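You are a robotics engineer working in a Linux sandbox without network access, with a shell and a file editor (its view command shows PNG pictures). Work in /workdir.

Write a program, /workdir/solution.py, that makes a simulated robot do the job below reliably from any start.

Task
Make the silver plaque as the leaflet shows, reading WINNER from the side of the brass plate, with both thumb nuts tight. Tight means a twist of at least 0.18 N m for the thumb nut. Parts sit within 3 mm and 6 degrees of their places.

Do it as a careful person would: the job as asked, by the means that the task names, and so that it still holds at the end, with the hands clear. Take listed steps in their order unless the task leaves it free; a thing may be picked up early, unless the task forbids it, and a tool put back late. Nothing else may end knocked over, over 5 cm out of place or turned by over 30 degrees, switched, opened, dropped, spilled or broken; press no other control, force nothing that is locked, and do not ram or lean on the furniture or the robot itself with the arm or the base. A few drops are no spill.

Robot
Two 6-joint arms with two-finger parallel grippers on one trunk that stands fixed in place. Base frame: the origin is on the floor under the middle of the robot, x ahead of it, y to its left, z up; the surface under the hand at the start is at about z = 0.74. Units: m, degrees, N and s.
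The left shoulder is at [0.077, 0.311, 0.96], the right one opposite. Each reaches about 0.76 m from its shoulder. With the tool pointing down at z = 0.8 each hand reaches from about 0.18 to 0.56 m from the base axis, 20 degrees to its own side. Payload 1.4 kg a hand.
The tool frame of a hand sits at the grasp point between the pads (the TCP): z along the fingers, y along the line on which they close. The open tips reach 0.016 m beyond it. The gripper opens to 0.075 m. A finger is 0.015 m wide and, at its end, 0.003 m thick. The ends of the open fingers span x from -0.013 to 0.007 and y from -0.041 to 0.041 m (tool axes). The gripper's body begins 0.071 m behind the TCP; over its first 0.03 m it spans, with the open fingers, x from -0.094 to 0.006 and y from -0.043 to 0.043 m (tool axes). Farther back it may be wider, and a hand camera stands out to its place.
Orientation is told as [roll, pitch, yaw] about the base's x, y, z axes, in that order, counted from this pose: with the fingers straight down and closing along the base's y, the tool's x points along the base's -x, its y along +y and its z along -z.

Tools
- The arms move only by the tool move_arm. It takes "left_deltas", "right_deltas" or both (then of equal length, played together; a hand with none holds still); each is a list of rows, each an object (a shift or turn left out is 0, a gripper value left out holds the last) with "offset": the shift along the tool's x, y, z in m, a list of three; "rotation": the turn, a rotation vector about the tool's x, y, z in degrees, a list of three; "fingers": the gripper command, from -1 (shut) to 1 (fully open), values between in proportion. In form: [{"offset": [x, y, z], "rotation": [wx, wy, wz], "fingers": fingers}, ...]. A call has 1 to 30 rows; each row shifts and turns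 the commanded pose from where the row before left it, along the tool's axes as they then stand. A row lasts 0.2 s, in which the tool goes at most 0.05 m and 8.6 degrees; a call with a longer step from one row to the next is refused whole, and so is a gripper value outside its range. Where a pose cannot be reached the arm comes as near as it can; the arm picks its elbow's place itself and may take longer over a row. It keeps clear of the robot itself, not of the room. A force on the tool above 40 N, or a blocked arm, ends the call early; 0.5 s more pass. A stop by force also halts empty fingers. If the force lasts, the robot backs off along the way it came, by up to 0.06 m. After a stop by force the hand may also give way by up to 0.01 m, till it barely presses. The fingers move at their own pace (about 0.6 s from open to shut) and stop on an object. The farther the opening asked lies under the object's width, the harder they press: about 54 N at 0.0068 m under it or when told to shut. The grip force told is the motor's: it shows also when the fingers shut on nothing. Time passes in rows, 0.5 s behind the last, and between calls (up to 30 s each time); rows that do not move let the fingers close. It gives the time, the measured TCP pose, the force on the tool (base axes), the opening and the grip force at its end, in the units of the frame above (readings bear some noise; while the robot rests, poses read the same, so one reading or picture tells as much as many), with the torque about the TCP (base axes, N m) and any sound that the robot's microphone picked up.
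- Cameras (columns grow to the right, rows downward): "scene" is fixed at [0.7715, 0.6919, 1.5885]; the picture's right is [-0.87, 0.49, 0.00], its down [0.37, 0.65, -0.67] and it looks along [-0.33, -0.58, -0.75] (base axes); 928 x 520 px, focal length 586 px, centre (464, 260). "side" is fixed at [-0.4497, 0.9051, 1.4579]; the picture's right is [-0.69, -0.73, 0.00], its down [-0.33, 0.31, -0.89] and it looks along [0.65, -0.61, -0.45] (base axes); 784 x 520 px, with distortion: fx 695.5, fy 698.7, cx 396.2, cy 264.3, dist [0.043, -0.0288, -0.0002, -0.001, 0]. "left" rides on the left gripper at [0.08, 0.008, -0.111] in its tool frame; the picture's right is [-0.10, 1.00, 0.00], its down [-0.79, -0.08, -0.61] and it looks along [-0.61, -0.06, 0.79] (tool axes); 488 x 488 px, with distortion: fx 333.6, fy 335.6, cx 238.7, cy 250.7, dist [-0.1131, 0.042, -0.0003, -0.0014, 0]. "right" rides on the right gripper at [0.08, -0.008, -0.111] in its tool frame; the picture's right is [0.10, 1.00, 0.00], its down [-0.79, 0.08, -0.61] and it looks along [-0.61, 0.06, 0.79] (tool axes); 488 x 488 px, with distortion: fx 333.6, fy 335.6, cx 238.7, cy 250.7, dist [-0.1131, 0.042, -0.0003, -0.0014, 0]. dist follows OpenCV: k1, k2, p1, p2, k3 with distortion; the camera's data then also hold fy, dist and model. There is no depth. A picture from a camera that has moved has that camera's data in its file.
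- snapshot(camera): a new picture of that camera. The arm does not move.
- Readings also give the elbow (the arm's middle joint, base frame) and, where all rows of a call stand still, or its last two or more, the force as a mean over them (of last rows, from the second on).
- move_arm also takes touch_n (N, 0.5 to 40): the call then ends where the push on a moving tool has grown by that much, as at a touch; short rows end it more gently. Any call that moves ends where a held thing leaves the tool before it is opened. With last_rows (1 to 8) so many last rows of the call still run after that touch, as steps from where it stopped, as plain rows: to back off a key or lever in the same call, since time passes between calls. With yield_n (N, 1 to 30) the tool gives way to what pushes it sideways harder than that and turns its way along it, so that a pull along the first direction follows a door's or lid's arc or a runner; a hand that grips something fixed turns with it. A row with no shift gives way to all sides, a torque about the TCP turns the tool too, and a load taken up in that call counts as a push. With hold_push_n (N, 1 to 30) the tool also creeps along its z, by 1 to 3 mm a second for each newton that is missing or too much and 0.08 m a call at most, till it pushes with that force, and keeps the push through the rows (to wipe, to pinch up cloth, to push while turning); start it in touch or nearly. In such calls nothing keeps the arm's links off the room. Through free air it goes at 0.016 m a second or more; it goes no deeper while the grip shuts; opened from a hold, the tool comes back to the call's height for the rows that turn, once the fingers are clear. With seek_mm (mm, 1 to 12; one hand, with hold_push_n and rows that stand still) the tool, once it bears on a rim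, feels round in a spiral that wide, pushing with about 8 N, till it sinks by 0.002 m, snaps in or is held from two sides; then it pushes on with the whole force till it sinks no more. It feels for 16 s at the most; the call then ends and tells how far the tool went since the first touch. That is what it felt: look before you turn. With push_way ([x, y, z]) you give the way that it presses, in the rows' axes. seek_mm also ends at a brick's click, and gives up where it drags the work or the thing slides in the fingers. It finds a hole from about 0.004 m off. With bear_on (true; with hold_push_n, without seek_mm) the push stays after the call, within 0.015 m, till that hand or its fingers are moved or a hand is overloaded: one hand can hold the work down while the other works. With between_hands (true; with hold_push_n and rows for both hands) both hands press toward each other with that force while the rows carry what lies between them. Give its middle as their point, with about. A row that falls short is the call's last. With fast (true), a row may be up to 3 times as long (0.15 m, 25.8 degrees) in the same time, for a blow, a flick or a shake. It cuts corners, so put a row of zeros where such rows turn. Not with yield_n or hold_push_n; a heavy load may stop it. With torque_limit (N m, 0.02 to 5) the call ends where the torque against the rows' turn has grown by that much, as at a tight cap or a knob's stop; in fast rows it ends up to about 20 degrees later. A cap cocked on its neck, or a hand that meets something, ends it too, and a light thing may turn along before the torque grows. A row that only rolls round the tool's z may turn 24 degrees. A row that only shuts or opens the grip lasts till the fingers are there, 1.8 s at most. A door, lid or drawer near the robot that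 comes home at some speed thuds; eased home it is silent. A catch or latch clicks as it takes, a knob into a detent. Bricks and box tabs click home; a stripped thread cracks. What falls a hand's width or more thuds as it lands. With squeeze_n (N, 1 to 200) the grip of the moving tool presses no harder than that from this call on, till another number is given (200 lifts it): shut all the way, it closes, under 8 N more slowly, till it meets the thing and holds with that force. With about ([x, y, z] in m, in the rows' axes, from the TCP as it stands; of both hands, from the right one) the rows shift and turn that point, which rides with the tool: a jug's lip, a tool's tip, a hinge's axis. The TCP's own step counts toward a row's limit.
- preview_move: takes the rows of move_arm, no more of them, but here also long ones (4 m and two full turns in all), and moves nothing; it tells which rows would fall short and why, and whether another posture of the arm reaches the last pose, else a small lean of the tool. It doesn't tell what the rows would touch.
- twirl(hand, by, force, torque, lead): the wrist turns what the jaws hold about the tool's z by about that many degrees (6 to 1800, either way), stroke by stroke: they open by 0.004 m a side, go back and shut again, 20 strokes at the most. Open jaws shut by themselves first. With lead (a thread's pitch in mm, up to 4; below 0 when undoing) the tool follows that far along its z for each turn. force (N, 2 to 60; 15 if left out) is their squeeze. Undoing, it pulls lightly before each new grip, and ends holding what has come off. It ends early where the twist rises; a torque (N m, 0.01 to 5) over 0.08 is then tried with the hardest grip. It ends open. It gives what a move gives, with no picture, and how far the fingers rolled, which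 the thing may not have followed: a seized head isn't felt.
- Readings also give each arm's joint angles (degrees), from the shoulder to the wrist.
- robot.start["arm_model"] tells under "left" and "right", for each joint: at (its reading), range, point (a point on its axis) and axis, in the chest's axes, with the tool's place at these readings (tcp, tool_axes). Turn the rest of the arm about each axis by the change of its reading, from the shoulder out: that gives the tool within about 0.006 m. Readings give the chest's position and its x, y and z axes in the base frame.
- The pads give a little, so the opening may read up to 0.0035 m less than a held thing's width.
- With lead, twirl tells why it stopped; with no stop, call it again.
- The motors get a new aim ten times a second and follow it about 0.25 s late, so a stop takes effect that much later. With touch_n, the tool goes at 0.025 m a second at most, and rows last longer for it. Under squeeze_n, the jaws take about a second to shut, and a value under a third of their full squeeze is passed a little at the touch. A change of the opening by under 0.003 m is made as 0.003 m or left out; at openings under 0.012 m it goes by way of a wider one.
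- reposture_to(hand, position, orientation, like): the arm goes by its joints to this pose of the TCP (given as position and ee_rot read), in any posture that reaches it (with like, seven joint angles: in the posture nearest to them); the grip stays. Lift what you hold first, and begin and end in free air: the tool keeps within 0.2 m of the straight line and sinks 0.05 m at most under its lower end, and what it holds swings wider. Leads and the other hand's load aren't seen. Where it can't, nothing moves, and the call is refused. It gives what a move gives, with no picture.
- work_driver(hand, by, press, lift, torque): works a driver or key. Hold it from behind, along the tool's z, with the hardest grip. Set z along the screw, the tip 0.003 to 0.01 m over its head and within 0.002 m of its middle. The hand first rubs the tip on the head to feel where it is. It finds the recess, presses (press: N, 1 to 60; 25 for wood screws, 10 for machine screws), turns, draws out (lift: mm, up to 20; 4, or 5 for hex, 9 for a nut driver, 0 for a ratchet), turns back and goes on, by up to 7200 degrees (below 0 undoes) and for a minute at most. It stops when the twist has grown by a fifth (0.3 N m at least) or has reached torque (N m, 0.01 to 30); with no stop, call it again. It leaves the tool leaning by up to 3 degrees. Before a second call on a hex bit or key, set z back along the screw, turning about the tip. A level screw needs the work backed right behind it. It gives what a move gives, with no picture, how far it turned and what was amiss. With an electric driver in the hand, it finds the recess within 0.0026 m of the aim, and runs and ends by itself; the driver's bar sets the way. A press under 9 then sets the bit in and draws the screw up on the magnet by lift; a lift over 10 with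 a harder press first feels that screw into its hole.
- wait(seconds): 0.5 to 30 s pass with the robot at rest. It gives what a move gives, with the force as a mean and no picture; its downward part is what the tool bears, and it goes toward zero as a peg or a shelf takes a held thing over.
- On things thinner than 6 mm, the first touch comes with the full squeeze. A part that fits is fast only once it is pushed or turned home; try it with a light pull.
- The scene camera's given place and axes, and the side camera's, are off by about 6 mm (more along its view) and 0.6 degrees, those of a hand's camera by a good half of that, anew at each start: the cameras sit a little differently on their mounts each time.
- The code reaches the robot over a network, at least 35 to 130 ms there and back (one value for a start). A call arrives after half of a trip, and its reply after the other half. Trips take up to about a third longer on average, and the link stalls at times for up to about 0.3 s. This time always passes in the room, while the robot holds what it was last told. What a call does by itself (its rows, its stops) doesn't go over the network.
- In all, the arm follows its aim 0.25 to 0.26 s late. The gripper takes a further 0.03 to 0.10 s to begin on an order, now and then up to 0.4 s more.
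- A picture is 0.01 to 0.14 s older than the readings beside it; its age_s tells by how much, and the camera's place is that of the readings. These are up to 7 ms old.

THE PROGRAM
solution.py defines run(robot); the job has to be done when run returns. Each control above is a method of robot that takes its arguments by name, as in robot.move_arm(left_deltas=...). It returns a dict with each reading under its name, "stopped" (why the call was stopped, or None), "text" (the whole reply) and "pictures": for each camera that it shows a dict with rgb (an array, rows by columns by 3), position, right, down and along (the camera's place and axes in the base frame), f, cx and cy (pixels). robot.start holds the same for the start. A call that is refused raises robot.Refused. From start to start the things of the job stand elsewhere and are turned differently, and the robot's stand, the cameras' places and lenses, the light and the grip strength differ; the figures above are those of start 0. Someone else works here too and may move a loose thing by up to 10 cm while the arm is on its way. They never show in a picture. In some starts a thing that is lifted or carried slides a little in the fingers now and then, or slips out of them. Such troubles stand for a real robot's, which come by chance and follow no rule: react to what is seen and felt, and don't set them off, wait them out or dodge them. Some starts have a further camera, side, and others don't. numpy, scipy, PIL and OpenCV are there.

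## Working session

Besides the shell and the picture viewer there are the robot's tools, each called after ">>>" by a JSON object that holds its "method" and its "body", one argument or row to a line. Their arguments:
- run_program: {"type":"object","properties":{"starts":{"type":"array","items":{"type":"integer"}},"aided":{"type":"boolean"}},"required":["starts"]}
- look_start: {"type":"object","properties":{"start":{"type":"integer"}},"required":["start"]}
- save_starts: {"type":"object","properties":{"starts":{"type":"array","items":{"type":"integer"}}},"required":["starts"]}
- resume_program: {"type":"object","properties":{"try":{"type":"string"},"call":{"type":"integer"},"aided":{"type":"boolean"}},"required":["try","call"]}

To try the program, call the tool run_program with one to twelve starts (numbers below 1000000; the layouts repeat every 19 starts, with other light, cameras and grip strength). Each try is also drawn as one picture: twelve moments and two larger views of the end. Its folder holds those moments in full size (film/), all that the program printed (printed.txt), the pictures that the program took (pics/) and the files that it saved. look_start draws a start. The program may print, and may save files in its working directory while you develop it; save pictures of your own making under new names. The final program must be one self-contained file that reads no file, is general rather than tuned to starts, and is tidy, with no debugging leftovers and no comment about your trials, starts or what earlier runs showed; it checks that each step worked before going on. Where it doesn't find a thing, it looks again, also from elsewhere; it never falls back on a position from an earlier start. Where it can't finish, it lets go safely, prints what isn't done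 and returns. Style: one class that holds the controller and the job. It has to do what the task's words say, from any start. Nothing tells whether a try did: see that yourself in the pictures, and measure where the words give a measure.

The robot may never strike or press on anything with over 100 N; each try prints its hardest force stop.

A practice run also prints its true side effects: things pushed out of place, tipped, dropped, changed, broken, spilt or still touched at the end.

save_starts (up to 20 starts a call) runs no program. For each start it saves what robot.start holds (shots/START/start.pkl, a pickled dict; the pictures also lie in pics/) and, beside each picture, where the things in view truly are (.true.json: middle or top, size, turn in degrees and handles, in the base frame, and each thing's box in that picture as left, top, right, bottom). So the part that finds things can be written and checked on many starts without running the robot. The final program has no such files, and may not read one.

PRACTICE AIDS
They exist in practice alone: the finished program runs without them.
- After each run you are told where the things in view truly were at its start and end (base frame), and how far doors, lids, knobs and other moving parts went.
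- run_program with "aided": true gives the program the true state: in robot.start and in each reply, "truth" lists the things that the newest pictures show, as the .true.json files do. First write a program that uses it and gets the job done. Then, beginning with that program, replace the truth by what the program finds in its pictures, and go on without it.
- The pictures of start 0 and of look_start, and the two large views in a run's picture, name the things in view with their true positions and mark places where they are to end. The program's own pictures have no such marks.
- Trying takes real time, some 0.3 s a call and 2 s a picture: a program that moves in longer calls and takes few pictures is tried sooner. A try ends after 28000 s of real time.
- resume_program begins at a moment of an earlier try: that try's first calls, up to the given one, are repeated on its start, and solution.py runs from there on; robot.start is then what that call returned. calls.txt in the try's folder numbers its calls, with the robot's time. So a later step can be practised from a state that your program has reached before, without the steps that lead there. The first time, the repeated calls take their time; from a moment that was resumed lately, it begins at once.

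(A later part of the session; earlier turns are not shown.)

```bash
cd /workdir; cat src/c_core.py src/d_vision.py
```

```text
class PlaqueMaker:
    """The controller and the job."""

    def __init__(self, robot):
        self.robot = robot
        self.state = robot.start
        self.random = np.random.default_rng(0)
        self.errors, self.cov = np.zeros(0), np.zeros((0, 0))
        self.arms, self.things, self.spare, self.found = {}, {}, [], 0
        self.burden, self.holds = None, {}
        for hand in HANDS:
            self.model_arm(hand)

    # ------------------------------------------------------------------ arms

    def model_arm(self, hand):
        """Sets up an arm's geometry, its unknown errors and what rides on its hand."""
        start = self.robot.start
        data = start['arm_model'][hand]
        chest, home = np.eye(4), np.eye(4)
        chest[:3] = np.array([*start['chest axes'], start['chest position']]).T
        home[:3] = np.array([*data['tool_axes'], data['tcp']]).T
        home = step(gap(np.eye(4), chest @ home))
        sigma = np.r_[np.full(6, 2.5 * DEG), np.array([0, 0.1, 0.15, 0.7, 1, 0.5]) * DEG, np.full(6, 0.08 * DEG),
                      spread(8, 0.7), SLACK]
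        arm = self.arms[hand] = SimpleNamespace(
            home=home, zero=np.array(data['at'])[JOINTS] * DEG, limits=np.array(data['range'])[JOINTS] * DEG,
            points=carry(chest, np.array(data['point'])[JOINTS]),
            axes=unit(np.array(data['axis'])[JOINTS] @ chest[:3, :3].T),
            slots=self.allot(sigma), lag=LAG.copy(), weight=0, trim=np.zeros(2), side=1 if hand == 'left' else -1)
        tool, axes, points = self.chain(hand, UPRIGHT)
        wrist = np.r_[points[5, :2], points[4, 2]]
        upper, fore = points[2] - points[1], points[3] - points[2]
        arm.shape = SimpleNamespace(
            foot=np.r_[points[0, :2], points[1, 2]], shoulder=points[1, 0] - points[0, 0],
            upper=np.hypot(*upper[::2]), fore=np.hypot(*fore[::2]), bend=np.arctan2(*fore[::2]),
            link=wrist[2] - points[3, 2], wrist=inv(tool) @ np.r_[wrist, 1], sense=np.sign(axes.sum(1)))
        arm.q = arm.looked = self.read_joints(hand)
        arm.aim = arm.q.copy()
        picture = start['pictures'][hand]
        camera = np.eye(4)
        camera[:3] = np.array([picture[key] for key in ('right', 'down', 'along', 'position')]).T
        mount = step(gap(self.read_pose(hand), camera))
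        self.add(f'{hand} camera', 'camera', hand, mount, spread(3.5, 0.4))
        for kind in ('palm', 'guard', 'jaws', 'finger -1', 'finger 1'):
            self.add(f'{hand} {kind}', kind, hand, np.eye(4), np.zeros(6))
        self.take_readings(hand)

    def read_pose(self, hand):
        roll, pitch, yaw = self.state[f'{hand}_ee_rot']
        pose = turn('z', yaw) @ turn('y', pitch) @ turn('x', roll) @ DOWN
        pose[:3, 3] = self.state[f'{hand}_position']
        return pose

    def read_joints(self, hand):
        """The joint readings, refined by the finer reading of the tool's pose."""
        q = np.array(self.state[f'{hand}_joint angles'])[JOINTS] * DEG
        return self.solve(lambda angles: self.nominal(hand, angles), self.read_pose(hand), q)[0]

    def take_readings(self, hand):
        arm = self.arms[hand]
        arm.q = self.read_joints(hand)
        arm.push = np.tanh((arm.aim - arm.q) / (0.1 * DEG))
        arm.opening = self.state[f'{hand}_gripper_width'] / MM
        arm.tool = None
        for side in (-1, 1):
            self.things[f'{hand} finger {side}'].local = shift(y=side * arm.opening / 2)

    def chain(self, hand, q):
        """The tool's pose and the joints' axes and points at these angles."""
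        arm = self.arms[hand]
        pose, axes, points = np.eye(4), np.zeros((6, 3)), np.zeros((6, 3))
        for k in range(6):
            axes[k] = pose[:3, :3] @ arm.axes[k]
            points[k] = pose[:3, :3] @ arm.points[k] + pose[:3, 3]
            joint = np.eye(4)
            joint[:3, :3] = cv2.Rodrigues(arm.axes[k] * (q[k] - arm.zero[k]))[0]
            joint[:3, 3] = arm.points[k] - joint[:3, :3] @ arm.points[k]
            pose = pose @ joint
        return pose @ arm.home, axes, points

    def nominal(self, hand, q):
        """The tool's pose as the robot reckons it, and its Jacobian in the tool's axes."""
        pose, axes, points = self.chain(hand, q)
        return pose, np.c_[np.cross(axes, pose[:3, 3] - points) @ pose[:3, :3], axes @ pose[:3, :3]].T

    def actual(self, hand, q, push=0):
        """The tool's true pose, with its Jacobian by the arm's errors.

        These are, six of each: the joints' offsets, their sag under the arm's weight,
        their backlash, the misplacement of the arm's foot, and a slack that fades.
        """
        arm = self.arms[hand]
        offset, sag, backlash, foot, slack = self.errors[arm.slots].reshape(5, 6)
        pose, axes, points = self.chain(hand, q)
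        centres = np.array([(points[1] + points[2]) / 2, (points[2] + points[3]) / 2, points[3], points[4],
                            *carry(pose, np.array([(-0.04, 0, -0.1), (0, 0, 0)]))])
        weights = np.triu(np.ones((6, 6)), -1) * [15, 10, 4.5, 4, 7.5, arm.weight]
        levers = weights @ centres - weights.sum(1)[:, None] * points
        load = axes[:, 1] * levers[:, 0] - axes[:, 0] * levers[:, 1]
        pose, jacobian = self.nominal(hand, q + offset + sag * load + backlash * push)
        stand = step(np.r_[arm.shape.foot, 0, 0, 0])
        reach = inv(stand) @ pose
        return (stand @ step(foot) @ reach @ step(slack),
                np.c_[jacobian, jacobian * load, jacobian * push, adjoint(reach), np.eye(6)])

    @staticmethod
    def solve(forward, target, q):
        """The angles near q at which forward gives the target, and what is left of the gap."""
        scale = np.array([1, 1, 1, 0.3, 0.3, 0.3])
        for _ in range(20):
            pose, jacobian = forward(q)
            error, jacobian = gap(pose, target) * scale, jacobian[:, :6] * scale[:, None]
            if np.abs(error).max() < 2e-5:
                break
            change = np.linalg.solve(jacobian.T @ jacobian + 2e-5 * np.eye(6), jacobian.T @ error)
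            q = q + change * min(1, 0.3 / np.abs(change).max())
        return q, np.linalg.norm(error)

    def postures(self, hand, poses):
        """Rough angles for an array of true tool poses, and a cost that is infinite out of reach."""
        arm = self.arms[hand]
        shape = arm.shape
        offset, _, _, foot, _ = self.errors[arm.slots].reshape(5, 6)
        poses = inv(step(np.r_[shape.foot, 0, 0, 0]) @ step(foot)) @ poses
        wrist = (poses @ shape.wrist)[..., :3]
        bearing = np.arctan2(wrist[..., 1], wrist[..., 0])
        cos, sin = np.cos(bearing)[..., None], np.sin(bearing)[..., None]
        ahead = poses[..., 0, :3] * cos + poses[..., 1, :3] * sin
        across = poses[..., 1, :3] * cos - poses[..., 0, :3] * sin
        pitch = np.arctan2(ahead[..., 2], poses[..., 2, 2]) % (2 * np.pi)
        out = np.hypot(wrist[..., 0], wrist[..., 1]) - shape.shoulder - shape.link * np.sin(pitch)
        up = wrist[..., 2] - shape.link * np.cos(pitch)
        span = np.hypot(out, up)
        elbow = np.arccos(np.clip((span ** 2 - shape.upper ** 2 - shape.fore ** 2)
                                  / (2 * shape.upper * shape.fore), -1, 1))
        shoulder = np.arctan2(out, up) - np.arctan2(shape.fore * np.sin(elbow),
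                                                    shape.upper + shape.fore * np.cos(elbow))
        q = np.stack([bearing, shoulder, elbow - shape.bend, pitch - shoulder - elbow + shape.bend,
                      -np.arcsin(np.clip(across[..., 2], -1, 1)), np.arctan2(across[..., 0], across[..., 1])], -1)
        q = q * shape.sense + UPRIGHT - offset
        room = np.minimum(q - arm.limits[:, 0], arm.limits[:, 1] - q).min(-1) / DEG
        spare = (shape.upper + shape.fore - span) / MM
        cost = np.exp(-np.maximum(room, 0) / 8) + 2 * np.exp(-np.maximum(spare, 0) / 18) \
            + 0.5 * (q[..., 4] - np.pi / 2) ** 2
        return q, np.where((room > 4) & (spare > 5) & (span > 0.16) & (out > 0.08), cost, np.inf)

    def angles(self, hand, pose, push=0):
        """The joint readings at which the tool truly has this pose, or the nearest that can be had."""
        arm = self.arms[hand]
        q = self.postures(hand, pose)[0]
        q[2] = max(q[2], 5 * DEG - arm.shape.bend)
        q = self.solve(lambda angles: self.actual(hand, angles, push), pose, q)[0]
        return self.bounded(hand, q)

    def bounded(self, hand, q):
        arm = self.arms[hand]
        lower = arm.limits[:, 0] + 0.5 * DEG
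        lower[2] = 8 * DEG - arm.shape.bend
        return np.clip(q, lower, arm.limits[:, 1] - 0.5 * DEG)

    # ------------------------------------------------------------- estimator

    def allot(self, sigma):
        """Room in the filter for further unknowns."""
        size = len(self.errors)
        self.errors = np.pad(self.errors, (0, len(sigma)))
        self.cov = np.pad(self.cov, (0, len(sigma))) + np.diag(np.pad(sigma, (size, 0)) ** 2)
        return slice(size, size + len(sigma))

    def add(self, name, kind, parent, local, sigma):
        slots = self.spare.pop() if self.spare else self.allot(np.zeros(6))
        self.things[name] = SimpleNamespace(kind=kind, model=MODELS[kind], slots=slots)
        self.attach(name, parent, sigma, local)

    def forget(self, name):
        self.spare.append(self.things.pop(name).slots)

    def attach(self, name, parent, sigma, local=None):
        """Lets a thing ride on a new parent, forgetting what tied it to the rest."""
        thing = self.things[name]
        thing.local = inv(self.where(parent)) @ self.where(name) if local is None else local
        thing.parent = parent
        self.cov[thing.slots, :] = self.cov[:, thing.slots] = 0
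        self.loosen(name, sigma)

    def loosen(self, name, sigma):
        """Adds doubt to a thing's pose, given along its parent's axes."""
        thing = self.things[name]
        self.cov[thing.slots, thing.slots] += turned(sigma, thing.local)

    def tool(self, hand):
        arm = self.arms[hand]
        if arm.tool is None:
            arm.tool = self.actual(hand, arm.q, arm.push)
        return arm.tool

    def where(self, name):
        """The pose of a thing or of a hand's tool in the base frame."""
        if name is None:
            return np.eye(4)
        if name in HANDS:
            return self.tool(name)[0]
        return self.where(self.things[name].parent) @ self.things[name].local

    def sensitivity(self, name):
        """How a pose changes, in its own axes, with the filter's unknowns."""
        jacobian = np.zeros((6, len(self.errors)))
        if name in HANDS:
            jacobian[:, self.arms[name].slots] = self.tool(name)[1]
        elif name is not None:
            thing = self.things[name]
            jacobian = adjoint(thing.local) @ self.sensitivity(thing.parent)
            jacobian[:, thing.slots] += np.eye(6)
        return jacobian

    def relative(self, origin, name):
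        """A thing's pose in another's frame, with its Jacobian."""
        pose = inv(self.where(origin)) @ self.where(name)
        return pose, self.sensitivity(name) - adjoint(pose) @ self.sensitivity(origin)

    def update(self, jacobian, information, pull):
        """Takes in a measurement of a pose, given in information form."""
        shared = self.cov @ jacobian.T
        gain = shared @ np.linalg.inv(np.eye(6) + information @ jacobian @ shared)
        self.cov -= gain @ information @ shared.T
        self.cov = (self.cov + self.cov.T) / 2
        change = gain @ pull
        for arm in self.arms.values():
            self.errors[arm.slots] += change[arm.slots]
            arm.tool = None
        for thing in self.things.values():
            thing.local = thing.local @ step(change[thing.slots])

    def lay_flat(self, name, height):
        """Takes in that a thing lies level on the bench, at that height."""
        pose, jacobian = self.relative('bench', name)
        information = np.diag([0, 0, 1, 1, 1, 0] / spread(0.15, [0.1, 0.03, 1]) ** 2)
        self.update(jacobian, information, information @ gap(pose, level(pose, height)))

    def fade_slack(self, hand):
        """What was learnt about an arm's slack holds only near where it was learnt."""
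        arm = self.arms[hand]
        keep = np.exp(-np.sqrt(np.abs(arm.q - arm.looked).max() / (25 * DEG)))
        slots = slice(arm.slots.stop - 6, arm.slots.stop)
        self.errors[slots] *= keep
        self.cov[slots, :] *= keep
        self.cov[:, slots] *= keep
        self.cov[slots, slots] += np.diag(SLACK ** 2) * (1 - keep ** 2)
        arm.looked, arm.tool = arm.q, None

    def root(self, name):
        """The hand that a thing rides on, if any."""
        while name in self.things:
            name = self.things[name].parent
        return name

    def planes(self, names, origin=None):
        """The solids of these things, as planes in the frame of origin."""
        frame = self.where(origin)
        return np.concatenate([np.zeros((0, 10, 4))] + [
            self.things[name].model.solids @ (inv(self.where(name)) @ frame) for name in names])

    # ---------------------------------------------------------- edge fitting

    @staticmethod
    def make_view(hand, picture):
        """A picture with one image for each colour that edges are sought in."""
        rgb = np.float32(picture['rgb'])
        r, g, b = np.moveaxis(rgb, 2, 0)
        layers = [r - np.maximum(g, b), rgb.min(2), b - (r + g) / 2, r, g - b - np.abs(r - g) / 2, r - g, rgb]
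        lens = np.array([[picture['f'], 0, picture['cx']], [0, picture['fy'], picture['cy']], [0, 0, 1]])
        return SimpleNamespace(hand=hand, camera=f'{hand} camera', rgb=rgb, lens=lens, soft={},
                               dist=np.array(picture['dist'], float), size=np.array(rgb.shape[1::-1]),
                               layers=[np.ascontiguousarray(np.maximum(layer, 0)) for layer in layers])

    @staticmethod
    def project(view, points):
        x, y = np.moveaxis(points[..., :2] / np.maximum(points[..., 2:], 1e-3), -1, 0)
        k1, k2, p1, p2 = view.dist[:4]
        square = np.minimum(x * x + y * y, 2)
        gain = 1 + k1 * square + k2 * square ** 2
        bent = np.stack([x * gain + 2 * p1 * x * y + p2 * (square + 2 * x * x),
                         y * gain + 2 * p2 * x * y + p1 * (square + 2 * y * y)], -1)
        return bent * np.diag(view.lens)[:2] + view.lens[:2, 2]

    def back_project(self, view, pixels, height):
        """The points at this height in the base frame that the pixels show."""
        rays = cv2.undistortPoints(np.array(pixels, float).reshape(-1, 1, 2), view.lens, view.dist)[:, 0]
        camera = self.where(view.camera)
        rays = np.c_[rays, np.ones(len(rays))] @ camera[:3, :3].T
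        return camera[:3, 3] + rays * (height - camera[2, 3]) / np.minimum(rays[:, 2:], -0.02)

    @staticmethod
    def hidden(points, planes, margin=0.0, skin=3 * MM):
        """Which points the solids hide from the origin; a margin makes the solids larger."""
        if not len(planes) or not len(points):
            return np.zeros(len(points), bool)
        slope = np.einsum('nk,hpk->nhp', points, planes[..., :3]) + 1e-12
        crossing = (margin - planes[..., 3]) / slope
        enter = np.where(slope < 0, crossing, 0).max(2)
        leave = np.where(slope > 0, crossing, np.inf).min(2)
        return (enter < np.minimum(leave, 1 - skin / np.linalg.norm(points, axis=1, keepdims=True))).any(1)

    def blockers(self, view, name=None):
        """The solids of the hands, and those of all else but the named thing, in the camera's frame."""
        hands = [other for other, thing in self.things.items() if thing.kind in ('palm', 'finger -1', 'finger 1')]
        others = [other for other, thing in self.things.items()
                  if other not in (name, *hands) and thing.kind != 'guard']
        return self.planes(hands, view.camera), self.planes(others, view.camera)

    def trace(self, view, edges, pose):
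        """Edge samples in the camera's frame, their pixels, and their outward normals in the picture."""
        points, along = carry(pose, edges[:, :3]), edges[:, 3:6] @ pose[:3, :3].T
        points = points + unit(np.cross(points, along)) * edges[:, 12:13]
        pixels = self.project(view, points)
        tangents = unit(self.project(view, points + 0.1 * MM * along) - pixels)
        return points, pixels, tangents[:, ::-1] * [-1, 1]

    @staticmethod
    def slopes(view, pose, points, normals):
        """How far the pixels go along the normals for a step of the pose."""
        depth = points[:, 2:]
        pull = np.c_[normals, -(normals * points[:, :2]).sum(1, keepdims=True) / depth] * view.lens[0, 0] / depth
        return np.c_[pull @ pose[:3, :3], np.cross(points - pose[:3, 3], pull) @ pose[:3, :3]]

    def visible(self, view, shape, pose, blockers):
        """The edge samples that the picture should show."""
        edges = shape.edges
        points, pixels, _ = self.trace(view, edges, pose)
        sight = unit(points) @ pose[:3, :3]
        seen, unseen = edges[:, 6:9], edges[:, 9:12]
        shown = (points[:, 2] > 0.03) & (pixels > 5).all(1) & (pixels < view.size - 6).all(1)
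        shown &= (sight * seen).sum(1) <= -0.2 * np.abs(seen).max(1)
        shown &= (sight * unseen).sum(1) >= 0.1 * np.abs(unseen).max(1)
        for planes, margin in ((shape.solids @ inv(pose), -0.6 * MM), (blockers[0], 0.3 * MM), (blockers[1], 0)):
            shown[shown] = ~self.hidden(points[shown], planes, margin)
        return edges[shown]

    @staticmethod
    def contrast(colour, inside, outside):
        """How much two values differ, as a share of their level, in the way that an edge should."""
        if colour == ANY:
            return np.linalg.norm(inside - outside, axis=-1) / (np.maximum(inside, outside).max(-1) + 30)
        return (inside - outside) / (np.maximum(inside, outside) + 12)

    def hunt(self, view, edges, pose, cov):
        """The pose that suits the picture best among ever closer random tries."""
        root = np.linalg.cholesky(cov + 1e-14 * np.eye(6))
        edges = edges[::len(edges) // 100 + 1]
        best, scale = np.zeros(6), 1.25
        for _ in range(5):
            now = pose @ step(root @ best)
            points, pixels, normals = self.trace(view, edges, now)
            moves = np.stack([self.slopes(view, now, points, np.tile(axis, (len(edges), 1))) @ root
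                              for axis in np.eye(2)], 1)
            blur = scale * np.sqrt((moves ** 2).sum((1, 2)).mean())
            if blur < 1.5:
                break
            tries = self.random.normal(size=(int(np.clip(8 * blur ** 2, 300, 9000)), 6)) * scale
            tries[0] = 0
            spots = np.float32(pixels + (tries @ moves.reshape(-1, 6).T).reshape(len(tries), -1, 2))
            reach = int(np.clip(blur / 6, 2, 5))
            score = -0.004 * len(edges) * ((best + tries) ** 2).sum(1)
            for colour in np.unique(edges[:, 13]).astype(int):
                if (colour, reach) not in view.soft:
                    view.soft[colour, reach] = cv2.GaussianBlur(view.layers[colour], (0, 0), reach / 2)
                chosen = edges[:, 13] == colour
                sides = [lookup(view.soft[colour, reach], spots[:, chosen] + way * reach * normals[chosen])
                         for way in (-1, 1)]
                score += np.minimum(self.contrast(colour, *sides), 0.35 if colour == ANY else 0.7).sum(1)
            best, scale = best + tries[score.argmax()], scale * 0.4
        return pose @ step(root @ best)

    def seek_edges(self, view, edges, pose, radius):
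        """Where the picture has each edge within a radius of pixels, and whether it has it at all."""
        _, pixels, normals = self.trace(view, edges, pose)
        offsets = np.arange(-radius - 2.5, radius + 2.6, 0.5)
        lines = pixels[:, None] + normals[:, None] * offsets[:, None]
        offsets, found = offsets[5:-5], np.zeros(len(edges), bool)
        for colour in np.unique(edges[:, 13]).astype(int):
            chosen = np.flatnonzero(edges[:, 13] == colour)
            along = (normals[chosen, ::-1] * [0.7, -0.7])[:, None]
            profile = sum(lookup(view.layers[colour], lines[chosen] + k * along) for k in (-1, 0, 1)) / 3
            drop = profile[:, :-2] - profile[:, 2:]
            drop = np.linalg.norm(drop, axis=-1) if colour == ANY else np.maximum(drop, 0)
            wide = self.contrast(colour, profile[:, 1:-9], profile[:, 9:-1])
            peak = (drop[:, 4:-4] * np.clip(wide, 0, 0.5) * np.exp(-0.7 * (offsets / radius) ** 2)).argmax(1)
            rows = np.arange(len(chosen))
            near = drop[rows[:, None], peak[:, None] + np.arange(9)]
            weights = np.maximum(near - 0.3 * near[:, 4:5], 0)
            place = offsets[peak] + weights @ np.linspace(-2, 2, 9) / (weights.sum(1) + 1e-9)
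            pixels[chosen] += normals[chosen] * (place - EDGE_BLOOM[colour])[:, None]
            found[chosen] = (near[:, 4] > 3) & (wide[rows, peak] > (0.1 if colour == ANY else 0.25))
        return pixels, normals, found

    def fit(self, view, shape, expected, cov, blockers):
        """Fits a model to the picture; None if too little of it is in sight."""
        edges = self.visible(view, shape, expected, blockers)
        if len(edges) < 14:
            return None
        pose = self.hunt(view, edges, expected, cov)
        prior = np.linalg.inv(cov + np.diag(spread(0.02, 0.005) ** 2))
        edges = self.visible(view, shape, pose, blockers)
        if len(edges) < 14:
            return None
        noise = EDGE_NOISE[edges[:, 13].astype(int)]
        for radius in (4, 3, 2, 2):
            targets, normals, found = self.seek_edges(view, edges, pose, radius)
            for _ in range(3):
                points, pixels, _ = self.trace(view, edges, pose)
                misses = ((pixels - targets) * normals).sum(1)
                slopes = self.slopes(view, pose, points, normals)
                weights = found / (noise ** 2 + (misses / radius) ** 2) / max(1, found.sum() / 30)
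                information, gradient = slopes.T * weights @ slopes, slopes.T * weights @ misses
                moved = gap(expected, pose)
                pose = pose @ step(-np.linalg.solve(information + prior, gradient + prior @ moved))
        good = found & (np.abs(misses) < 0.7 + noise)
        outline = good[edges[:, 13] == BLUE]
        share = min(good.mean(), outline.mean() + 0.15) if len(outline) > 12 else good.mean()
        return SimpleNamespace(pose=pose, information=information, pull=information @ moved - gradient,
                               share=share, count=good.sum(), strain=moved @ prior @ moved,
                               edges=edges, targets=targets, normals=normals, misses=misses, found=found)

    def track(self, view, name, doubt=None):
        """Corrects the filter by a thing's look: True if seen, False if missing, None if out of sight."""
        thing = self.things[name]
        expected, jacobian = self.relative(view.camera, name)
        blockers = self.blockers(view, name)
        if thing.kind == 'jaws':
            blockers = blockers[0][:0], blockers[1][:0]
        cov = jacobian @ self.cov @ jacobian.T + (0 if doubt is None else turned(doubt, thing.local))
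        result = self.last = self.fit(view, thing.model, expected, cov, blockers)
        if result is None:
            return None
        if result.share < (0.5 if doubt is None else 0.6) or result.count < 12 or result.strain > 35:
            return False
        colours = result.edges[:, 13]
        legible = ANY not in colours and len(colours) > 0.7 * (thing.model.edges[:, 13] != ANY).sum()
        if thing.kind in STROKES and legible and list(STROKES)[self.likeness(view, result.pose).argmax()] != thing.kind:
            return False
        if doubt is not None:
            thing.local = thing.local @ inv(expected) @ result.pose
            self.loosen(name, doubt)
            return self.track(view, name)
        self.update(jacobian, result.information, result.pull)
        return True
```

```bash
cd /workdir; cat src/e_find.py
```

```text
    # --------------------------------------------------------- finding parts

    def loose(self, *kinds):
        """The tiles and nuts that lie about."""
        return [name for name, thing in self.things.items()
                if thing.parent is None and thing.kind in (kinds or (*STROKES, 'nut'))]

    def middle(self, name):
        return carry(self.where(name), self.things[name].model.middle)[0]

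    def ground(self, points):
        """The height of what a small part would lie on at these points."""
        planes = self.planes([name for name in self.things if name in ('mat', 'rest', *BIG)])
        heights = np.arange(TABLE - 0.0005, TABLE + 0.06, MM)
        probes = np.ones((len(points), len(heights), 4))
        probes[..., :2], probes[..., 2] = np.array(points)[:, None, :2], heights
        inside = (np.einsum('nzk,hpk->nzhp', probes, planes).max(3) < 0).any(2)
        return np.where(inside, heights + 0.0005, TABLE).max(1)

    def likeness(self, view, poses):
        """How much tiles at these poses in the camera's frame look like each sign."""
        patches = lookup(view.layers[INK], self.project(view, carry(poses, TILE_GRID)))
        patches = unit(patches - patches.mean(-1, keepdims=True))
        return patches @ np.array([MODELS[kind].pattern for kind in STROKES]).T

    def lay(self, view, pixel, shape, turns, anchor):
        """Poses for a part that rests in each of these turns and shows its anchor point at the pixel."""
        height = TABLE + 0.009
        for _ in range(2):
            height = self.ground(self.back_project(view, pixel, height + 0.015))[0]
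        offsets = turns[:, :3, :3] @ anchor
        heights = height + offsets[:, 2] - carry(turns, shape.points)[..., 2].min(1)
        poses = turns.copy()
        poses[:, :3, 3] = self.back_project(view, np.tile(pixel, (len(turns), 1)), heights[:, None]) - offsets
        return poses

    @staticmethod
    def resting_doubt(pose, sideways, yaw):
        """A part that lies flat is sure in height and tilt; one that leans is not."""
        flat = abs(pose[2, 2]) > 0.9999
        return spread([sideways, sideways, 0.5 if flat else 4], [0.5 if flat else 7] * 2 + [yaw])

    def best_fit(self, view, guesses, sideways, yaw):
        """The best of some (kind, pose, bonus) guesses after fitting, as (score, kind, pose, doubt)."""
        camera, blockers = self.where(view.camera), self.blockers(view)
        best = (0, None, None, None)
        for kind, pose, bonus in guesses:
            doubt = self.resting_doubt(pose, sideways, yaw)
            result = self.fit(view, MODELS[kind], inv(camera) @ pose, turned(doubt, pose), blockers)
            if result is None or result.count < 25:
                continue
            score = result.share + bonus - 0.003 * result.strain
            if kind in STROKES:
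                score = (score + self.likeness(view, result.pose)[list(STROKES).index(kind)]) / 2
            if score > best[0]:
                best = score, kind, camera @ result.pose, self.resting_doubt(pose, 10, 10)
        return best

    def identify_tile(self, view, pixels):
        """Matches the outline of a blue patch, then the sign on it."""
        ways = circle(1) / np.linalg.norm(circle(1)[0])
        extent = (pixels @ ways.T).max(0) + 0.4
        centre = extent @ ways / 8
        shape = MODELS['L']
        poses = self.lay(view, centre, shape, TILE_TURNS, np.array([0, 0, 16 * MM]))
        seen = inv(self.where(view.camera)) @ poses
        corners = self.project(view, carry(seen, shape.points[1::2]))
        misfit = np.abs((corners @ ways.T).max(1) - extent).mean(1) / (extent - ways @ centre).mean()
        bonus = np.where(tilt_of(poses) < 1, 0, -0.06)
        facing = (seen[:, :3, 2] * unit(seen[:, :3, 3])).sum(1) < -0.25
        chosen = np.argsort(np.where(facing, misfit - bonus, np.inf))[:40]
        nudges = np.array([shift(x, y) for x, y in product((-1.3, 0, 1.3), repeat=2)])
        likeness = self.likeness(view, seen[chosen, None] @ nudges) + bonus[chosen, None, None]
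        guesses = []
        for k, nudge, sign in zip(*np.unravel_index(np.argsort(-likeness, None)[:80], likeness.shape)):
            kind, pose = list(STROKES)[sign], poses[chosen[k]] @ nudges[nudge]
            if likeness[k, nudge, sign] > max(0.4, likeness.max() - 0.2) and not any(
                    kind == other and bonus[chosen[k]] == extra and abs(pose[:3, 0] @ known[:3, 0]) > 0.9
                    for other, known, extra in guesses):
                guesses.append((kind, pose, bonus[chosen[k]]))
        return self.best_fit(view, guesses[:6], 2, 6)

    def identify_nut(self, view, pixels):
        """Tries a nut standing, then on its head and on its side."""
        poses = self.lay(view, pixels.mean(0), MODELS['nut'], NUT_TURNS, np.array([0, 0, 14 * MM]))
        guesses = [('nut', pose, 0 if abs(pose[2, 2]) > 0.99 else -0.05) for pose in poses]
        best = self.best_fit(view, guesses[:2], 4, 8)
        return best if best[0] > 0.85 else max(best, self.best_fit(view, guesses[2:], 4, 8), key=lambda b: b[0])

    def patches(self, view, mask):
        """The pixels of those patches of a mask that could be a small part in the open."""
        _, labels, stats, centres = cv2.connectedComponentsWithStats(np.uint8(mask))
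        pieces = [k for k in np.argsort(-stats[:, 4]) if k and stats[k, 4] >= 5]
        camera, blockers = self.where(view.camera), self.blockers(view)
        screens = np.concatenate([blockers[0], self.planes(['leaflet'], view.camera)])
        while pieces:
            point = self.back_project(view, centres[pieces[0]], TABLE + 0.025)
            scale = view.lens[0, 0] * MM / np.linalg.norm(point - camera[:3, 3])
            group, centre = pieces[:1], centres[pieces[0]]
            for _ in range(2):
                group = pieces[:1] + [k for k in pieces[1:] if np.linalg.norm(centres[k] - centre) < 17 * scale]
                centre = (stats[group, :2].min(0) + (stats[group, :2] + stats[group, 2:4]).max(0)) / 2
            pieces = [k for k in pieces if k not in group]
            size = (stats[group, :2] + stats[group, 2:4]).max(0) - stats[group, :2].min(0)
            x, y, _ = carry(inv(self.where('bench')), point)[0] / MM
            if scale > 0.6 and 18 < size.max() / scale < 58 and stats[group, 4].sum() > 60 * scale ** 2 \
                    and abs(x) < 540 and -150 < y < 460 and not self.hidden(carry(inv(camera), point), screens)[0]:
                yield np.argwhere(np.isin(labels, group))[:, ::-1]

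    def discover(self, view, known):
        """Adds the tiles and nuts that the picture shows besides the known things."""
        r, g, b = np.moveaxis(cv2.GaussianBlur(view.rgb, (0, 0), 0.8), 2, 0)
        free = np.ones(r.shape, np.uint8)
        for name in known:
            self.blank_out(view, free, name)
        blue = (b - (r + g) / 2 > 0.36 * (b + 10)) & (b > 1.2 * g)
        brass = (g - b - 0.5 * np.abs(r - g) > 0.27 * (g + 10)) & (r > 0.7 * g)
        for mask, identify in ((blue, self.identify_tile), (brass, self.identify_nut)):
            for pixels in list(self.patches(view, mask & (free > 0)))[:8]:
                score, kind, pose, doubt = identify(view, pixels)
                self.trial = score, kind, pose, pixels.mean(0)
                if score < 0.68:
                    continue
                middle = carry(pose, MODELS[kind].middle)[0]
                for name in self.loose():
                    if name not in known and np.linalg.norm(self.middle(name) - middle) < 0.022:
                        self.forget(name)
                self.found += 1
                name = f'{kind} {self.found}'
                self.add(name, kind, None, pose, doubt)
                if self.track(view, name):
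                    self.blank_out(view, free, name)
                    known.append(name)
                else:
                    self.forget(name)

    def blank_out(self, view, mask, name):
        """Clears a mask where the thing shows blue or brass."""
        thing = self.things[name]
        patches = [thing.model.points] if hasattr(thing.model, 'middle') else []
        if name == 'base':
            patches = [cloud(oblong(124, 30, y=-47), 0, 1)] + [cloud(circle(6, x), 0, 30) for x in (-STUD, STUD)]
        for points in patches:
            points = carry(inv(self.where(view.camera)) @ self.where(name), points)
            if points[:, 2].min() > 0.02:
                hull = cv2.convexHull(np.int32(self.project(view, points).round()))
                cv2.fillConvexPoly(mask, hull, 0)
                cv2.polylines(mask, [hull], True, 0, 3)

    def snapshot(self, hand):
        picture = self.robot.snapshot(camera=hand)['pictures'][hand]
        view = self.make_view(hand, picture)
        self.fade_slack(hand)
        return view

    def doubt(self, name):
        """How far a thing may have been nudged without notice, along its parent's axes."""
        if self.root(name):
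            return spread(4, 7)
        if name == 'base':
            return spread([4, 4, 0.1], [0.05, 0.02, 1])
        if name in STRIPS:
            return spread([4, 4, 1.5], [1, 0.3, 1])
        if name in self.fitted('nut'):
            return spread([0.1, 0.1, 2], [0.5, 0.5, 0])
        if name in self.fitted(*STROKES):
            return spread([0.5, 0.5, 2], [2, 2, 0.5])
        return self.resting_doubt(self.where(name), 5, 12)

    def study(self, view, search=True):
        """Tracks all that the picture shows; tells for each thing in sight whether it is there."""
        if self.arms[view.hand].opening > OPEN - 0.6:
            self.track(view, f'{view.hand} jaws')
        small = [name for name, thing in self.things.items() if hasattr(thing.model, 'middle')]
        camera = self.where(view.camera)[:3, 3]
        names = [name for name in BIG if name in self.things]
        names += [name for name in small if np.linalg.norm(self.middle(name) - camera) < 0.45]
        sights = {name: self.track(view, name) for name in names}
        missing = [name for name in names if sights[name] is False]
        if missing and not any(sights[name] for name in names if self.root(name) != view.hand):
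            slots = self.arms[view.hand].slots
            self.cov[slots, slots][-6:, -6:] += np.diag(3 * SLACK) ** 2
            sights.update({name: self.track(view, name) for name in missing})
        for name in missing:
            if not sights[name] and (name in BIG or np.linalg.norm(self.middle(name) - camera) < 0.3):
                sights[name] = self.track(view, name, self.doubt(name))
        if search:
            gone = [name for name in self.loose() if sights.get(name) is False]
            self.discover(view, [name for name in ['base', *small] if name not in gone])
        return sights

    def look(self, hand, search=False):
        return self.study(self.snapshot(hand), search)
```

```bash
cd /workdir; cat src/f_move.py
```

```text
    # ---------------------------------------------------------------- motion

    def call(self, control, **arguments):
        """Runs one of the robot's controls and takes in its readings."""
        self.state = getattr(self.robot, control)(**arguments)
        for hand in HANDS:
            self.take_readings(hand)
        return self.state

    def play(self, paths, openings=None, **options):
        """Sends joint aims, a list for each hand, as rows; False if the robot stopped early."""
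        openings = openings or {}
        poses = {hand: [self.chain(hand, q)[0] for q in (self.arms[hand].aim, *path)] for hand, path in paths.items()}
        rows = {hand: [] for hand in paths}
        aims = {hand: [] for hand in paths}
        for k in range(max(map(len, paths.values()))):
            ends = {hand: [poses[hand][min(j, len(poses[hand]) - 1)] for j in (k, k + 1)] for hand in paths}
            gaps = {hand: gap(*ends[hand]) for hand in paths}
            parts = 1 + int(max(max(np.linalg.norm(six[:3]) / 0.049, np.linalg.norm(six[3:]) / (8.5 * DEG))
                                for six in gaps.values()) / (3 if options.get('fast') else 1))
            for hand, part in product(paths, range(parts)):
                six = gap(step(gaps[hand] * part / parts), step(gaps[hand] * (part + 1) / parts))
                row = {'offset': six[:3].tolist(), 'rotation': (six[3:] / DEG).tolist()}
                if hand in openings:
                    row['fingers'] = float(np.clip(2 * openings[hand] / OPEN - 1, -1, 1))
                rows[hand].append(row)
                aims[hand].append(paths[hand][min(k, len(paths[hand]) - 1)])
        for first in range(0, len(next(iter(rows.values()))), 30):
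            for hand in paths:
                self.arms[hand].aim = aims[hand][first:first + 30][-1]
            reply = self.call('move_arm', **{f'{hand}_deltas': rows[hand][first:first + 30] for hand in paths},
                              **options)
            if reply['stopped']:
                for hand in paths:
                    self.anchor(hand, self.arms[hand].q)
                return False
        for hand in paths:
            self.arms[hand].aim = paths[hand][-1]
        return True

    def anchor(self, hand, q):
        """Tells the robot its aim outright: after a stop it is unknown, and over many rows it drifts."""
        self.arms[hand].aim = q.copy()
        pose = self.chain(hand, q)[0] @ DOWN
        with suppress(self.robot.Refused):
            self.call('reposture_to', hand=hand, position=pose[:3, 3].tolist(), like=np.insert(q / DEG, 2, 0).tolist(),
                      orientation=Rotation.from_matrix(pose[:3, :3]).as_euler('xyz', degrees=True).tolist())

    def give(self, hand, q, press):
        """How far the joints yield to the load, and to pressing down with that force."""
        pose, axes, points = self.chain(hand, q)
        return np.cross(axes, pose[:3, 3] - points)[:, 2] * (self.arms[hand].weight - press) / STIFFNESS

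    def lead(self, hand, path, press):
        """Aims that run ahead of a joint path by as much as load and friction hold each joint back."""
        arm = self.arms[hand]
        changes = np.diff([arm.q, *path], axis=0)
        return [self.bounded(hand, q + self.give(hand, q, force) + arm.lag * np.tanh(change / (0.02 * DEG)))
                for q, change, force in zip(path, changes, np.broadcast_to(press, len(path)))]

    def follow(self, paths, openings=None, press=0, **options):
        """Goes along joint paths; an empty hand learns from its arrival how much the joints lag."""
        starts = {hand: self.arms[hand].q for hand in paths}
        done = self.play({hand: self.lead(hand, path, press) for hand, path in paths.items()}, openings, **options)
        for hand, path in paths.items():
            arm = self.arms[hand]
            recent = path[-1] - [starts[hand], *path][max(0, len(path) - 3)]
            lag = (arm.aim - arm.q) * np.sign(recent)
            telling = (np.abs(recent) > 0.6 * DEG) & (lag > 0) & (lag < 2.5 * LAG)
            if done and not (arm.weight or np.any(press) or options):
                arm.lag = np.where(telling, arm.lag + 0.1 * (lag - arm.lag), arm.lag)
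        return done

    def sweep(self, ways, **options):
        """Takes the tools through lists of true poses, one pose a row."""
        paths = {}
        for hand, poses in ways.items():
            arm = self.arms[hand]
            push = np.tanh((self.angles(hand, poses[-1], arm.push) - arm.q) / (0.1 * DEG))
            paths[hand] = [self.angles(hand, shift(*arm.trim) @ pose, push) for pose in poses]
        return self.follow(paths, **options)

    def glide(self, targets, pace=6, **options):
        """Moves the tools straight to true poses, by pace millimetres a row at most."""
        gaps = {hand: gap(self.where(hand), target) for hand, target in targets.items()}
        count = 2 + int(max(np.linalg.norm(six * [1, 1, 1, 0.12, 0.12, 0.12]) for six in gaps.values()) / (pace * MM))
        return self.sweep({hand: [self.where(hand) @ step(six * k / count) for k in range(1, count + 1)]
                           for hand, six in gaps.items()}, **options)

    def nudge(self, shifts):
        """Shifts the tools sideways (tool axes) by the wrists alone, which go in finer steps than the arms."""
        paths = {}
        for hand, wanted in shifts.items():
            arm = self.arms[hand]
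            change = np.zeros(6)
            change[3:5] = np.linalg.lstsq(self.tool(hand)[1][:2, 3:5], wanted[:2], rcond=0.2)[0]
            stuck = np.maximum(0.7 * arm.lag - (arm.aim - arm.q) * np.sign(change), 0)
            paths[hand] = [self.bounded(hand, arm.aim + 0.9 * change + stuck * np.tanh(change / (0.15 * DEG)))]
        return self.play(paths)

    def settle(self, targets, tolerance):
        """Corrects the tools' positions to a tolerance in millimetres; False if one stays far off."""
        for tries_left in range(5, -1, -1):
            misses = {hand: gap(self.where(hand), target)[:3] for hand, target in targets.items()}
            coarse = [hand for hand, miss in misses.items() if abs(miss[2]) > 2.5 * MM or np.hypot(*miss[:2]) > 5 * MM]
            fine = {hand: miss for hand, miss in misses.items() if np.hypot(*miss[:2]) > tolerance * MM}
            if not tries_left or not (coarse or fine):
                return max(map(np.linalg.norm, misses.values())) < 4.5 * MM
            if not (self.glide({hand: targets[hand] for hand in coarse}) if coarse else self.nudge(fine)):
                return False

    def land(self, targets, heights):
        """Lowers the tools gently from heights (mm) above their targets, and trims later moves by what they miss."""
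        done = self.glide({hand: shift(z=heights[hand]) @ target for hand, target in targets.items()}, 4) \
            and self.glide(targets, 4, press=0.3)
        for hand, target in targets.items():
            arm = self.arms[hand]
            miss = (self.where(hand) - target)[:3, 3] / MM
            self.say('   land', hand[0], heights[hand], 'miss', miss, 'trim', arm.trim)
            arm.trim = np.clip(arm.trim - 0.7 * miss[:2] * bool(heights[hand]), -6, 6)
        return done

    def sink(self, targets, heights):
        """Lands held holes on the studs, and circles those that stay up on the tips."""
        if not self.land(targets, heights):
            return False
        ways = {hand: [offset @ target for offset in SPIRAL] for hand, target in targets.items()
                if heights[hand] and (self.where(hand) - target)[2, 3] > 4 * MM}
        return not ways or self.sweep(ways, press=0.4)

    def fingers(self, openings, **options):
        return self.play({hand: [self.arms[hand].aim] for hand in openings}, openings, **options)

    def held(self, hand):
        return [name for name, thing in self.things.items()
                if thing.parent == hand and hasattr(thing.model, 'points')]

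    def clearance(self, hand, poses, opening, ignore=(), load=True):
        """The least distance (mm) of the hand and its load from all else, for each tool pose."""
        fingers = FINGER_POINTS + [0, opening / 2 * MM, 0]
        points = np.vstack([fingers, fingers * [1, -1, 1], PALM_POINTS] + [
            carry(self.things[name].local, self.things[name].model.points) for name in self.held(hand) if load])
        margins = np.zeros(len(points))
        margins[2 * len(fingers):][:len(PALM_POINTS)] = 8 * MM
        planes = self.planes([name for name in self.things if self.root(name) != hand and name not in ignore])
        least = []
        for pose in poses:
            near = planes[(planes @ pose[:, 3]).max(1) < 0.25] @ pose
            distances = (near[..., :3] @ points.T + near[..., 3:]).max(1) - margins
            least.append(distances.min(initial=0.1) / MM)
        return np.array(least)

    def hoist(self, hand, q, height):
        """The posture with the arm swung up at the shoulder until the tool is at that height."""
        q = q.copy()
        for _ in range(40):
            if self.actual(hand, q)[0][2, 3] >= height:
                break
            q = self.bounded(hand, q + np.array([0, -1, 0, 0.6, 0, 0]) * DEG)
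        return q

    def route(self, hand, goal, opening):
        """A joint path to the goal: the lowest one that keeps clear, else the clearest."""
        start = self.arms[hand].q
        best = (-np.inf, None)
        for height in (0, 0.82, 0.85, 0.88, 0.93, 1.0):
            corners = [start, self.hoist(hand, start, height), self.hoist(hand, goal, height), goal]
            path = []
            for a, b in zip(corners, corners[1:]):
                count = int(np.ceil(np.abs((b - a) * [1.9, 1.9, 1.6, 1, 1, 1]).max() / (6.5 * DEG)))
                path += [a + (b - a) * k / count for k in range(1, count + 1)]
            path = path or [goal]
            poses = [self.actual(hand, q)[0] for q in (start, *path)]
            clear = self.clearance(hand, poses, opening)
            away = [np.linalg.norm(poses[end][:3, 3] - np.array(poses)[:, :3, 3], axis=1) / MM for end in (0, -1)]
            needed = np.minimum(26, np.minimum(clear[0] + 0.3 * away[0], clear[-1] + 0.3 * away[1]) - 4)
            margin = (clear - needed).min()
            if margin > best[0]:
                best = margin, path
            if margin >= 0:
                break
        return best[1]

    def travel(self, targets, openings=None):
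        """Takes the tools round all obstacles to true poses."""
        paths = {}
        for hand, target in targets.items():
            opening = max(self.arms[hand].opening, (openings or {}).get(hand, 0))
            path = self.route(hand, self.angles(hand, target), opening)
            before = [self.arms[hand].q, *path][-2]
            paths[hand] = path[:-1] + [before + (path[-1] - before) * share for share in (0.6, 0.88, 1)]
        return self.follow(paths, openings)

    def park(self, *hands):
        targets = {hand: shift(270, 450 * self.arms[hand].side, 950) @ DOWN for hand in hands}
        targets = {hand: pose for hand, pose in targets.items()
                   if np.linalg.norm(gap(self.where(hand), pose)[:3]) > 0.04}
        if targets:
            self.travel(targets)

    def vantage(self, hand, point, distance, facing=(0, 0, 1), yaw=None, tilt=None):
        """A tool pose that shows the point from about that distance (m), with its cost."""
        count = 1500
        angles = self.random.uniform([-140, -40, -35], [140, 45, 35], (count, 3))
        poses = np.array([turn('z', z) @ turn('y', -y) @ turn('x', x) @ DOWN for z, y, x in angles])
        cameras = poses @ self.things[f'{hand} camera'].local
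        rays = np.c_[self.random.uniform([-0.2, -0.4], [0.2, -0.12], (count, 2)), np.ones(count)]
        rays = unit((cameras[:, :3, :3] @ rays[..., None])[..., 0])
        ranges = distance * self.random.uniform(1, 1.7, count)
        poses[:, :3, 3] = point - rays * ranges[:, None] - cameras[:, :3, 3]
        q, cost = self.postures(hand, poses)
        cost = cost + 2 * ranges / distance - 4 * np.minimum(-rays @ facing, 0.9) \
            + 0.4 * np.abs(q - self.arms[hand].q).max(1)
        for wanted, angle in zip((yaw, tilt), angles.T):
            cost += 0 if wanted is None else np.abs(angle - wanted) / 15
        for k in np.argsort(cost)[:150]:
            if np.isfinite(cost[k]) and self.clearance(hand, poses[k:k + 1], OPEN)[0] > 24:
                return poses[k], cost[k]
        return None, np.inf

    def inspect(self, point, distance, hands=HANDS):
        """Looks at a point with the hand that does it best; gives the view, or None."""
        options = {hand: self.vantage(hand, point, distance) for hand in hands}
        hand = min(options, key=lambda name: options[name][1])
        if options[hand][0] is None:
            return None
        self.park(HANDS[hand == 'left'])
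        self.travel({hand: options[hand][0]}, {hand: OPEN})
        view = self.snapshot(hand)
        view.sights = self.study(view)
        return view

    # ----------------------------------------------------------------- survey

    def on_bench(self, x, y, z=0):
        """A point in the base frame, from millimetres along the row and away from the rest's middle."""
        return (self.where('bench') @ shift(x, y, z))[:3, 3]

    def find_bench(self, views):
        """Places the work's furniture by the red strip; False if the pictures do not show it."""
        points = []
        for view in views:
            r, g, b = np.moveaxis(cv2.GaussianBlur(view.rgb, (0, 0), 1), 2, 0)
            count, labels, stats, _ = cv2.connectedComponentsWithStats(np.uint8((r > 2 * g) & (r > 1.8 * b) & (r > 50)))
            if count > 1 and stats[1:, 4].max() > 1200:
                pieces = 1 + np.flatnonzero(stats[1:, 4] > 0.3 * stats[1:, 4].max())
                points.append(self.back_project(view, np.argwhere(np.isin(labels, pieces))[:, ::-1], TABLE + 0.029))
        if not points:
            return False
        x = np.mean([np.median(cloud_[:, 0]) for cloud_ in points])
        low, high = np.percentile(np.vstack(points)[:, 1], [1, 99])
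        if high - low < 0.28:
            return False
        self.add('bench', 'camera', None, shift(x / MM - 43, (low + high) / 2 / MM, TABLE / MM + 9) @ turn('z', -90),
                 spread([15, 15, 0.1], [0.02, 0.02, 1]))
        for name, y, z in (('rest', 0, 0), ('mat', 0, 0), ('leaflet', 0, 0),
                           ('window', -45, 12), ('backing', 43, 12), ('base', HOME, 24)):
            self.add(name, 'base 0' if name == 'base' else name, 'bench', shift(0, y, z),
                     spread([2, 2, 0.15], [0.1, 0.03, 0.5]) * (name in BIG))
        return True

    def calibrate(self):
        """Finds the work, and learns the arms' errors from the strips as seen in different postures."""
        for x, y in ((350, 190), (420, 150), (300, 260)):
            self.travel({hand: shift(x, y * self.arms[hand].side, 970) @ DOWN for hand in HANDS},
                        dict.fromkeys(HANDS, OPEN))
            shots = [(self.snapshot(hand), self.state, self.arms[hand].aim) for hand in HANDS]
            if self.find_bench([shot[0] for shot in shots]):
                break
        else:
            return False
        prior = self.cov.copy()
        for view, _, _ in shots:
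            self.study(view, search=False)
        for hand, other in (HANDS, HANDS[::-1]):
            side = self.arms[hand].side
            self.park(other)
            for along, distance, yaw, tilt in ((150, 0.24, 75, -10), (120, 0.2, 0, 30), (140, 0.19, -75, 0)):
                pose, _ = self.vantage(hand, self.on_bench(-side * along, 20, 20), distance, yaw=yaw * side, tilt=tilt)
                if pose is not None:
                    self.travel({hand: pose})
                    shots.append((self.snapshot(hand), self.state, self.arms[hand].aim))
                    self.study(shots[-1][0], search=False)
        now = self.state, {hand: self.arms[hand].aim for hand in HANDS}
        for _ in range(2):
            size = len(prior)
            self.cov[:size, :size] = prior
            for view, self.state, self.arms[view.hand].aim in shots:
                self.take_readings(view.hand)
                self.fade_slack(view.hand)
                self.study(view, search=False)
        self.state = now[0]
        for hand in HANDS:
            self.arms[hand].aim = now[1][hand]
            self.take_readings(hand)
        return True

    def survey(self):
        """Looks over both sides of the mat for the tiles and nuts."""
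        for hand in HANDS:
            for y in (-10, 130, 250):
                self.inspect(self.on_bench(-310 * self.arms[hand].side, y, 10), 0.26, [hand])
        self.say(self.loose())
        return bool(self.loose())

    def find(self, kind, place):
        """The loose part of that kind nearest to a place; if none is known, looks until one is, or gives None."""
        spots = [self.on_bench(x, y, 10) for x in (-420, -280, -100, 100, 280, 420) for y in (-40, 110, 270)]
        for spot in sorted(spots, key=lambda point: np.linalg.norm(point - place)):
            if self.loose(kind):
                break
            self.say('search', kind, spot / MM)
            self.inspect(spot, 0.2)
        return min(self.loose(kind), key=lambda name: np.linalg.norm(self.middle(name) - place), default=None)

    def confirm(self, name):
        """Looks for a fitted part from two other places; True if it is where it should be."""
        self.say('RECOVER confirm', name)
        views = (self.inspect(self.middle(name), distance) for distance in (0.2, 0.16))
        return any(view and view.sights.get(name) for view in views)

    def relocate(self, name):
        """Looks at both ends of a long thing, allowing ever more for its having moved; True once both are seen."""
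        for reach in (8, 20, 45):
            seen = 0
            for hand in HANDS:
                end = self.where(name) @ shift(-150 * self.arms[hand].side)
                view = self.inspect(end[:3, 3], 0.22 + 2 * reach * MM, [hand])
                if view is not None:
                    seen += bool(view.sights[name]
                                 or self.track(view, name, spread([reach, reach, 6], [5, 2, reach / 3])))
            self.say('relocate', name, reach, seen)
            if seen == 2:
                return True
        return False
```

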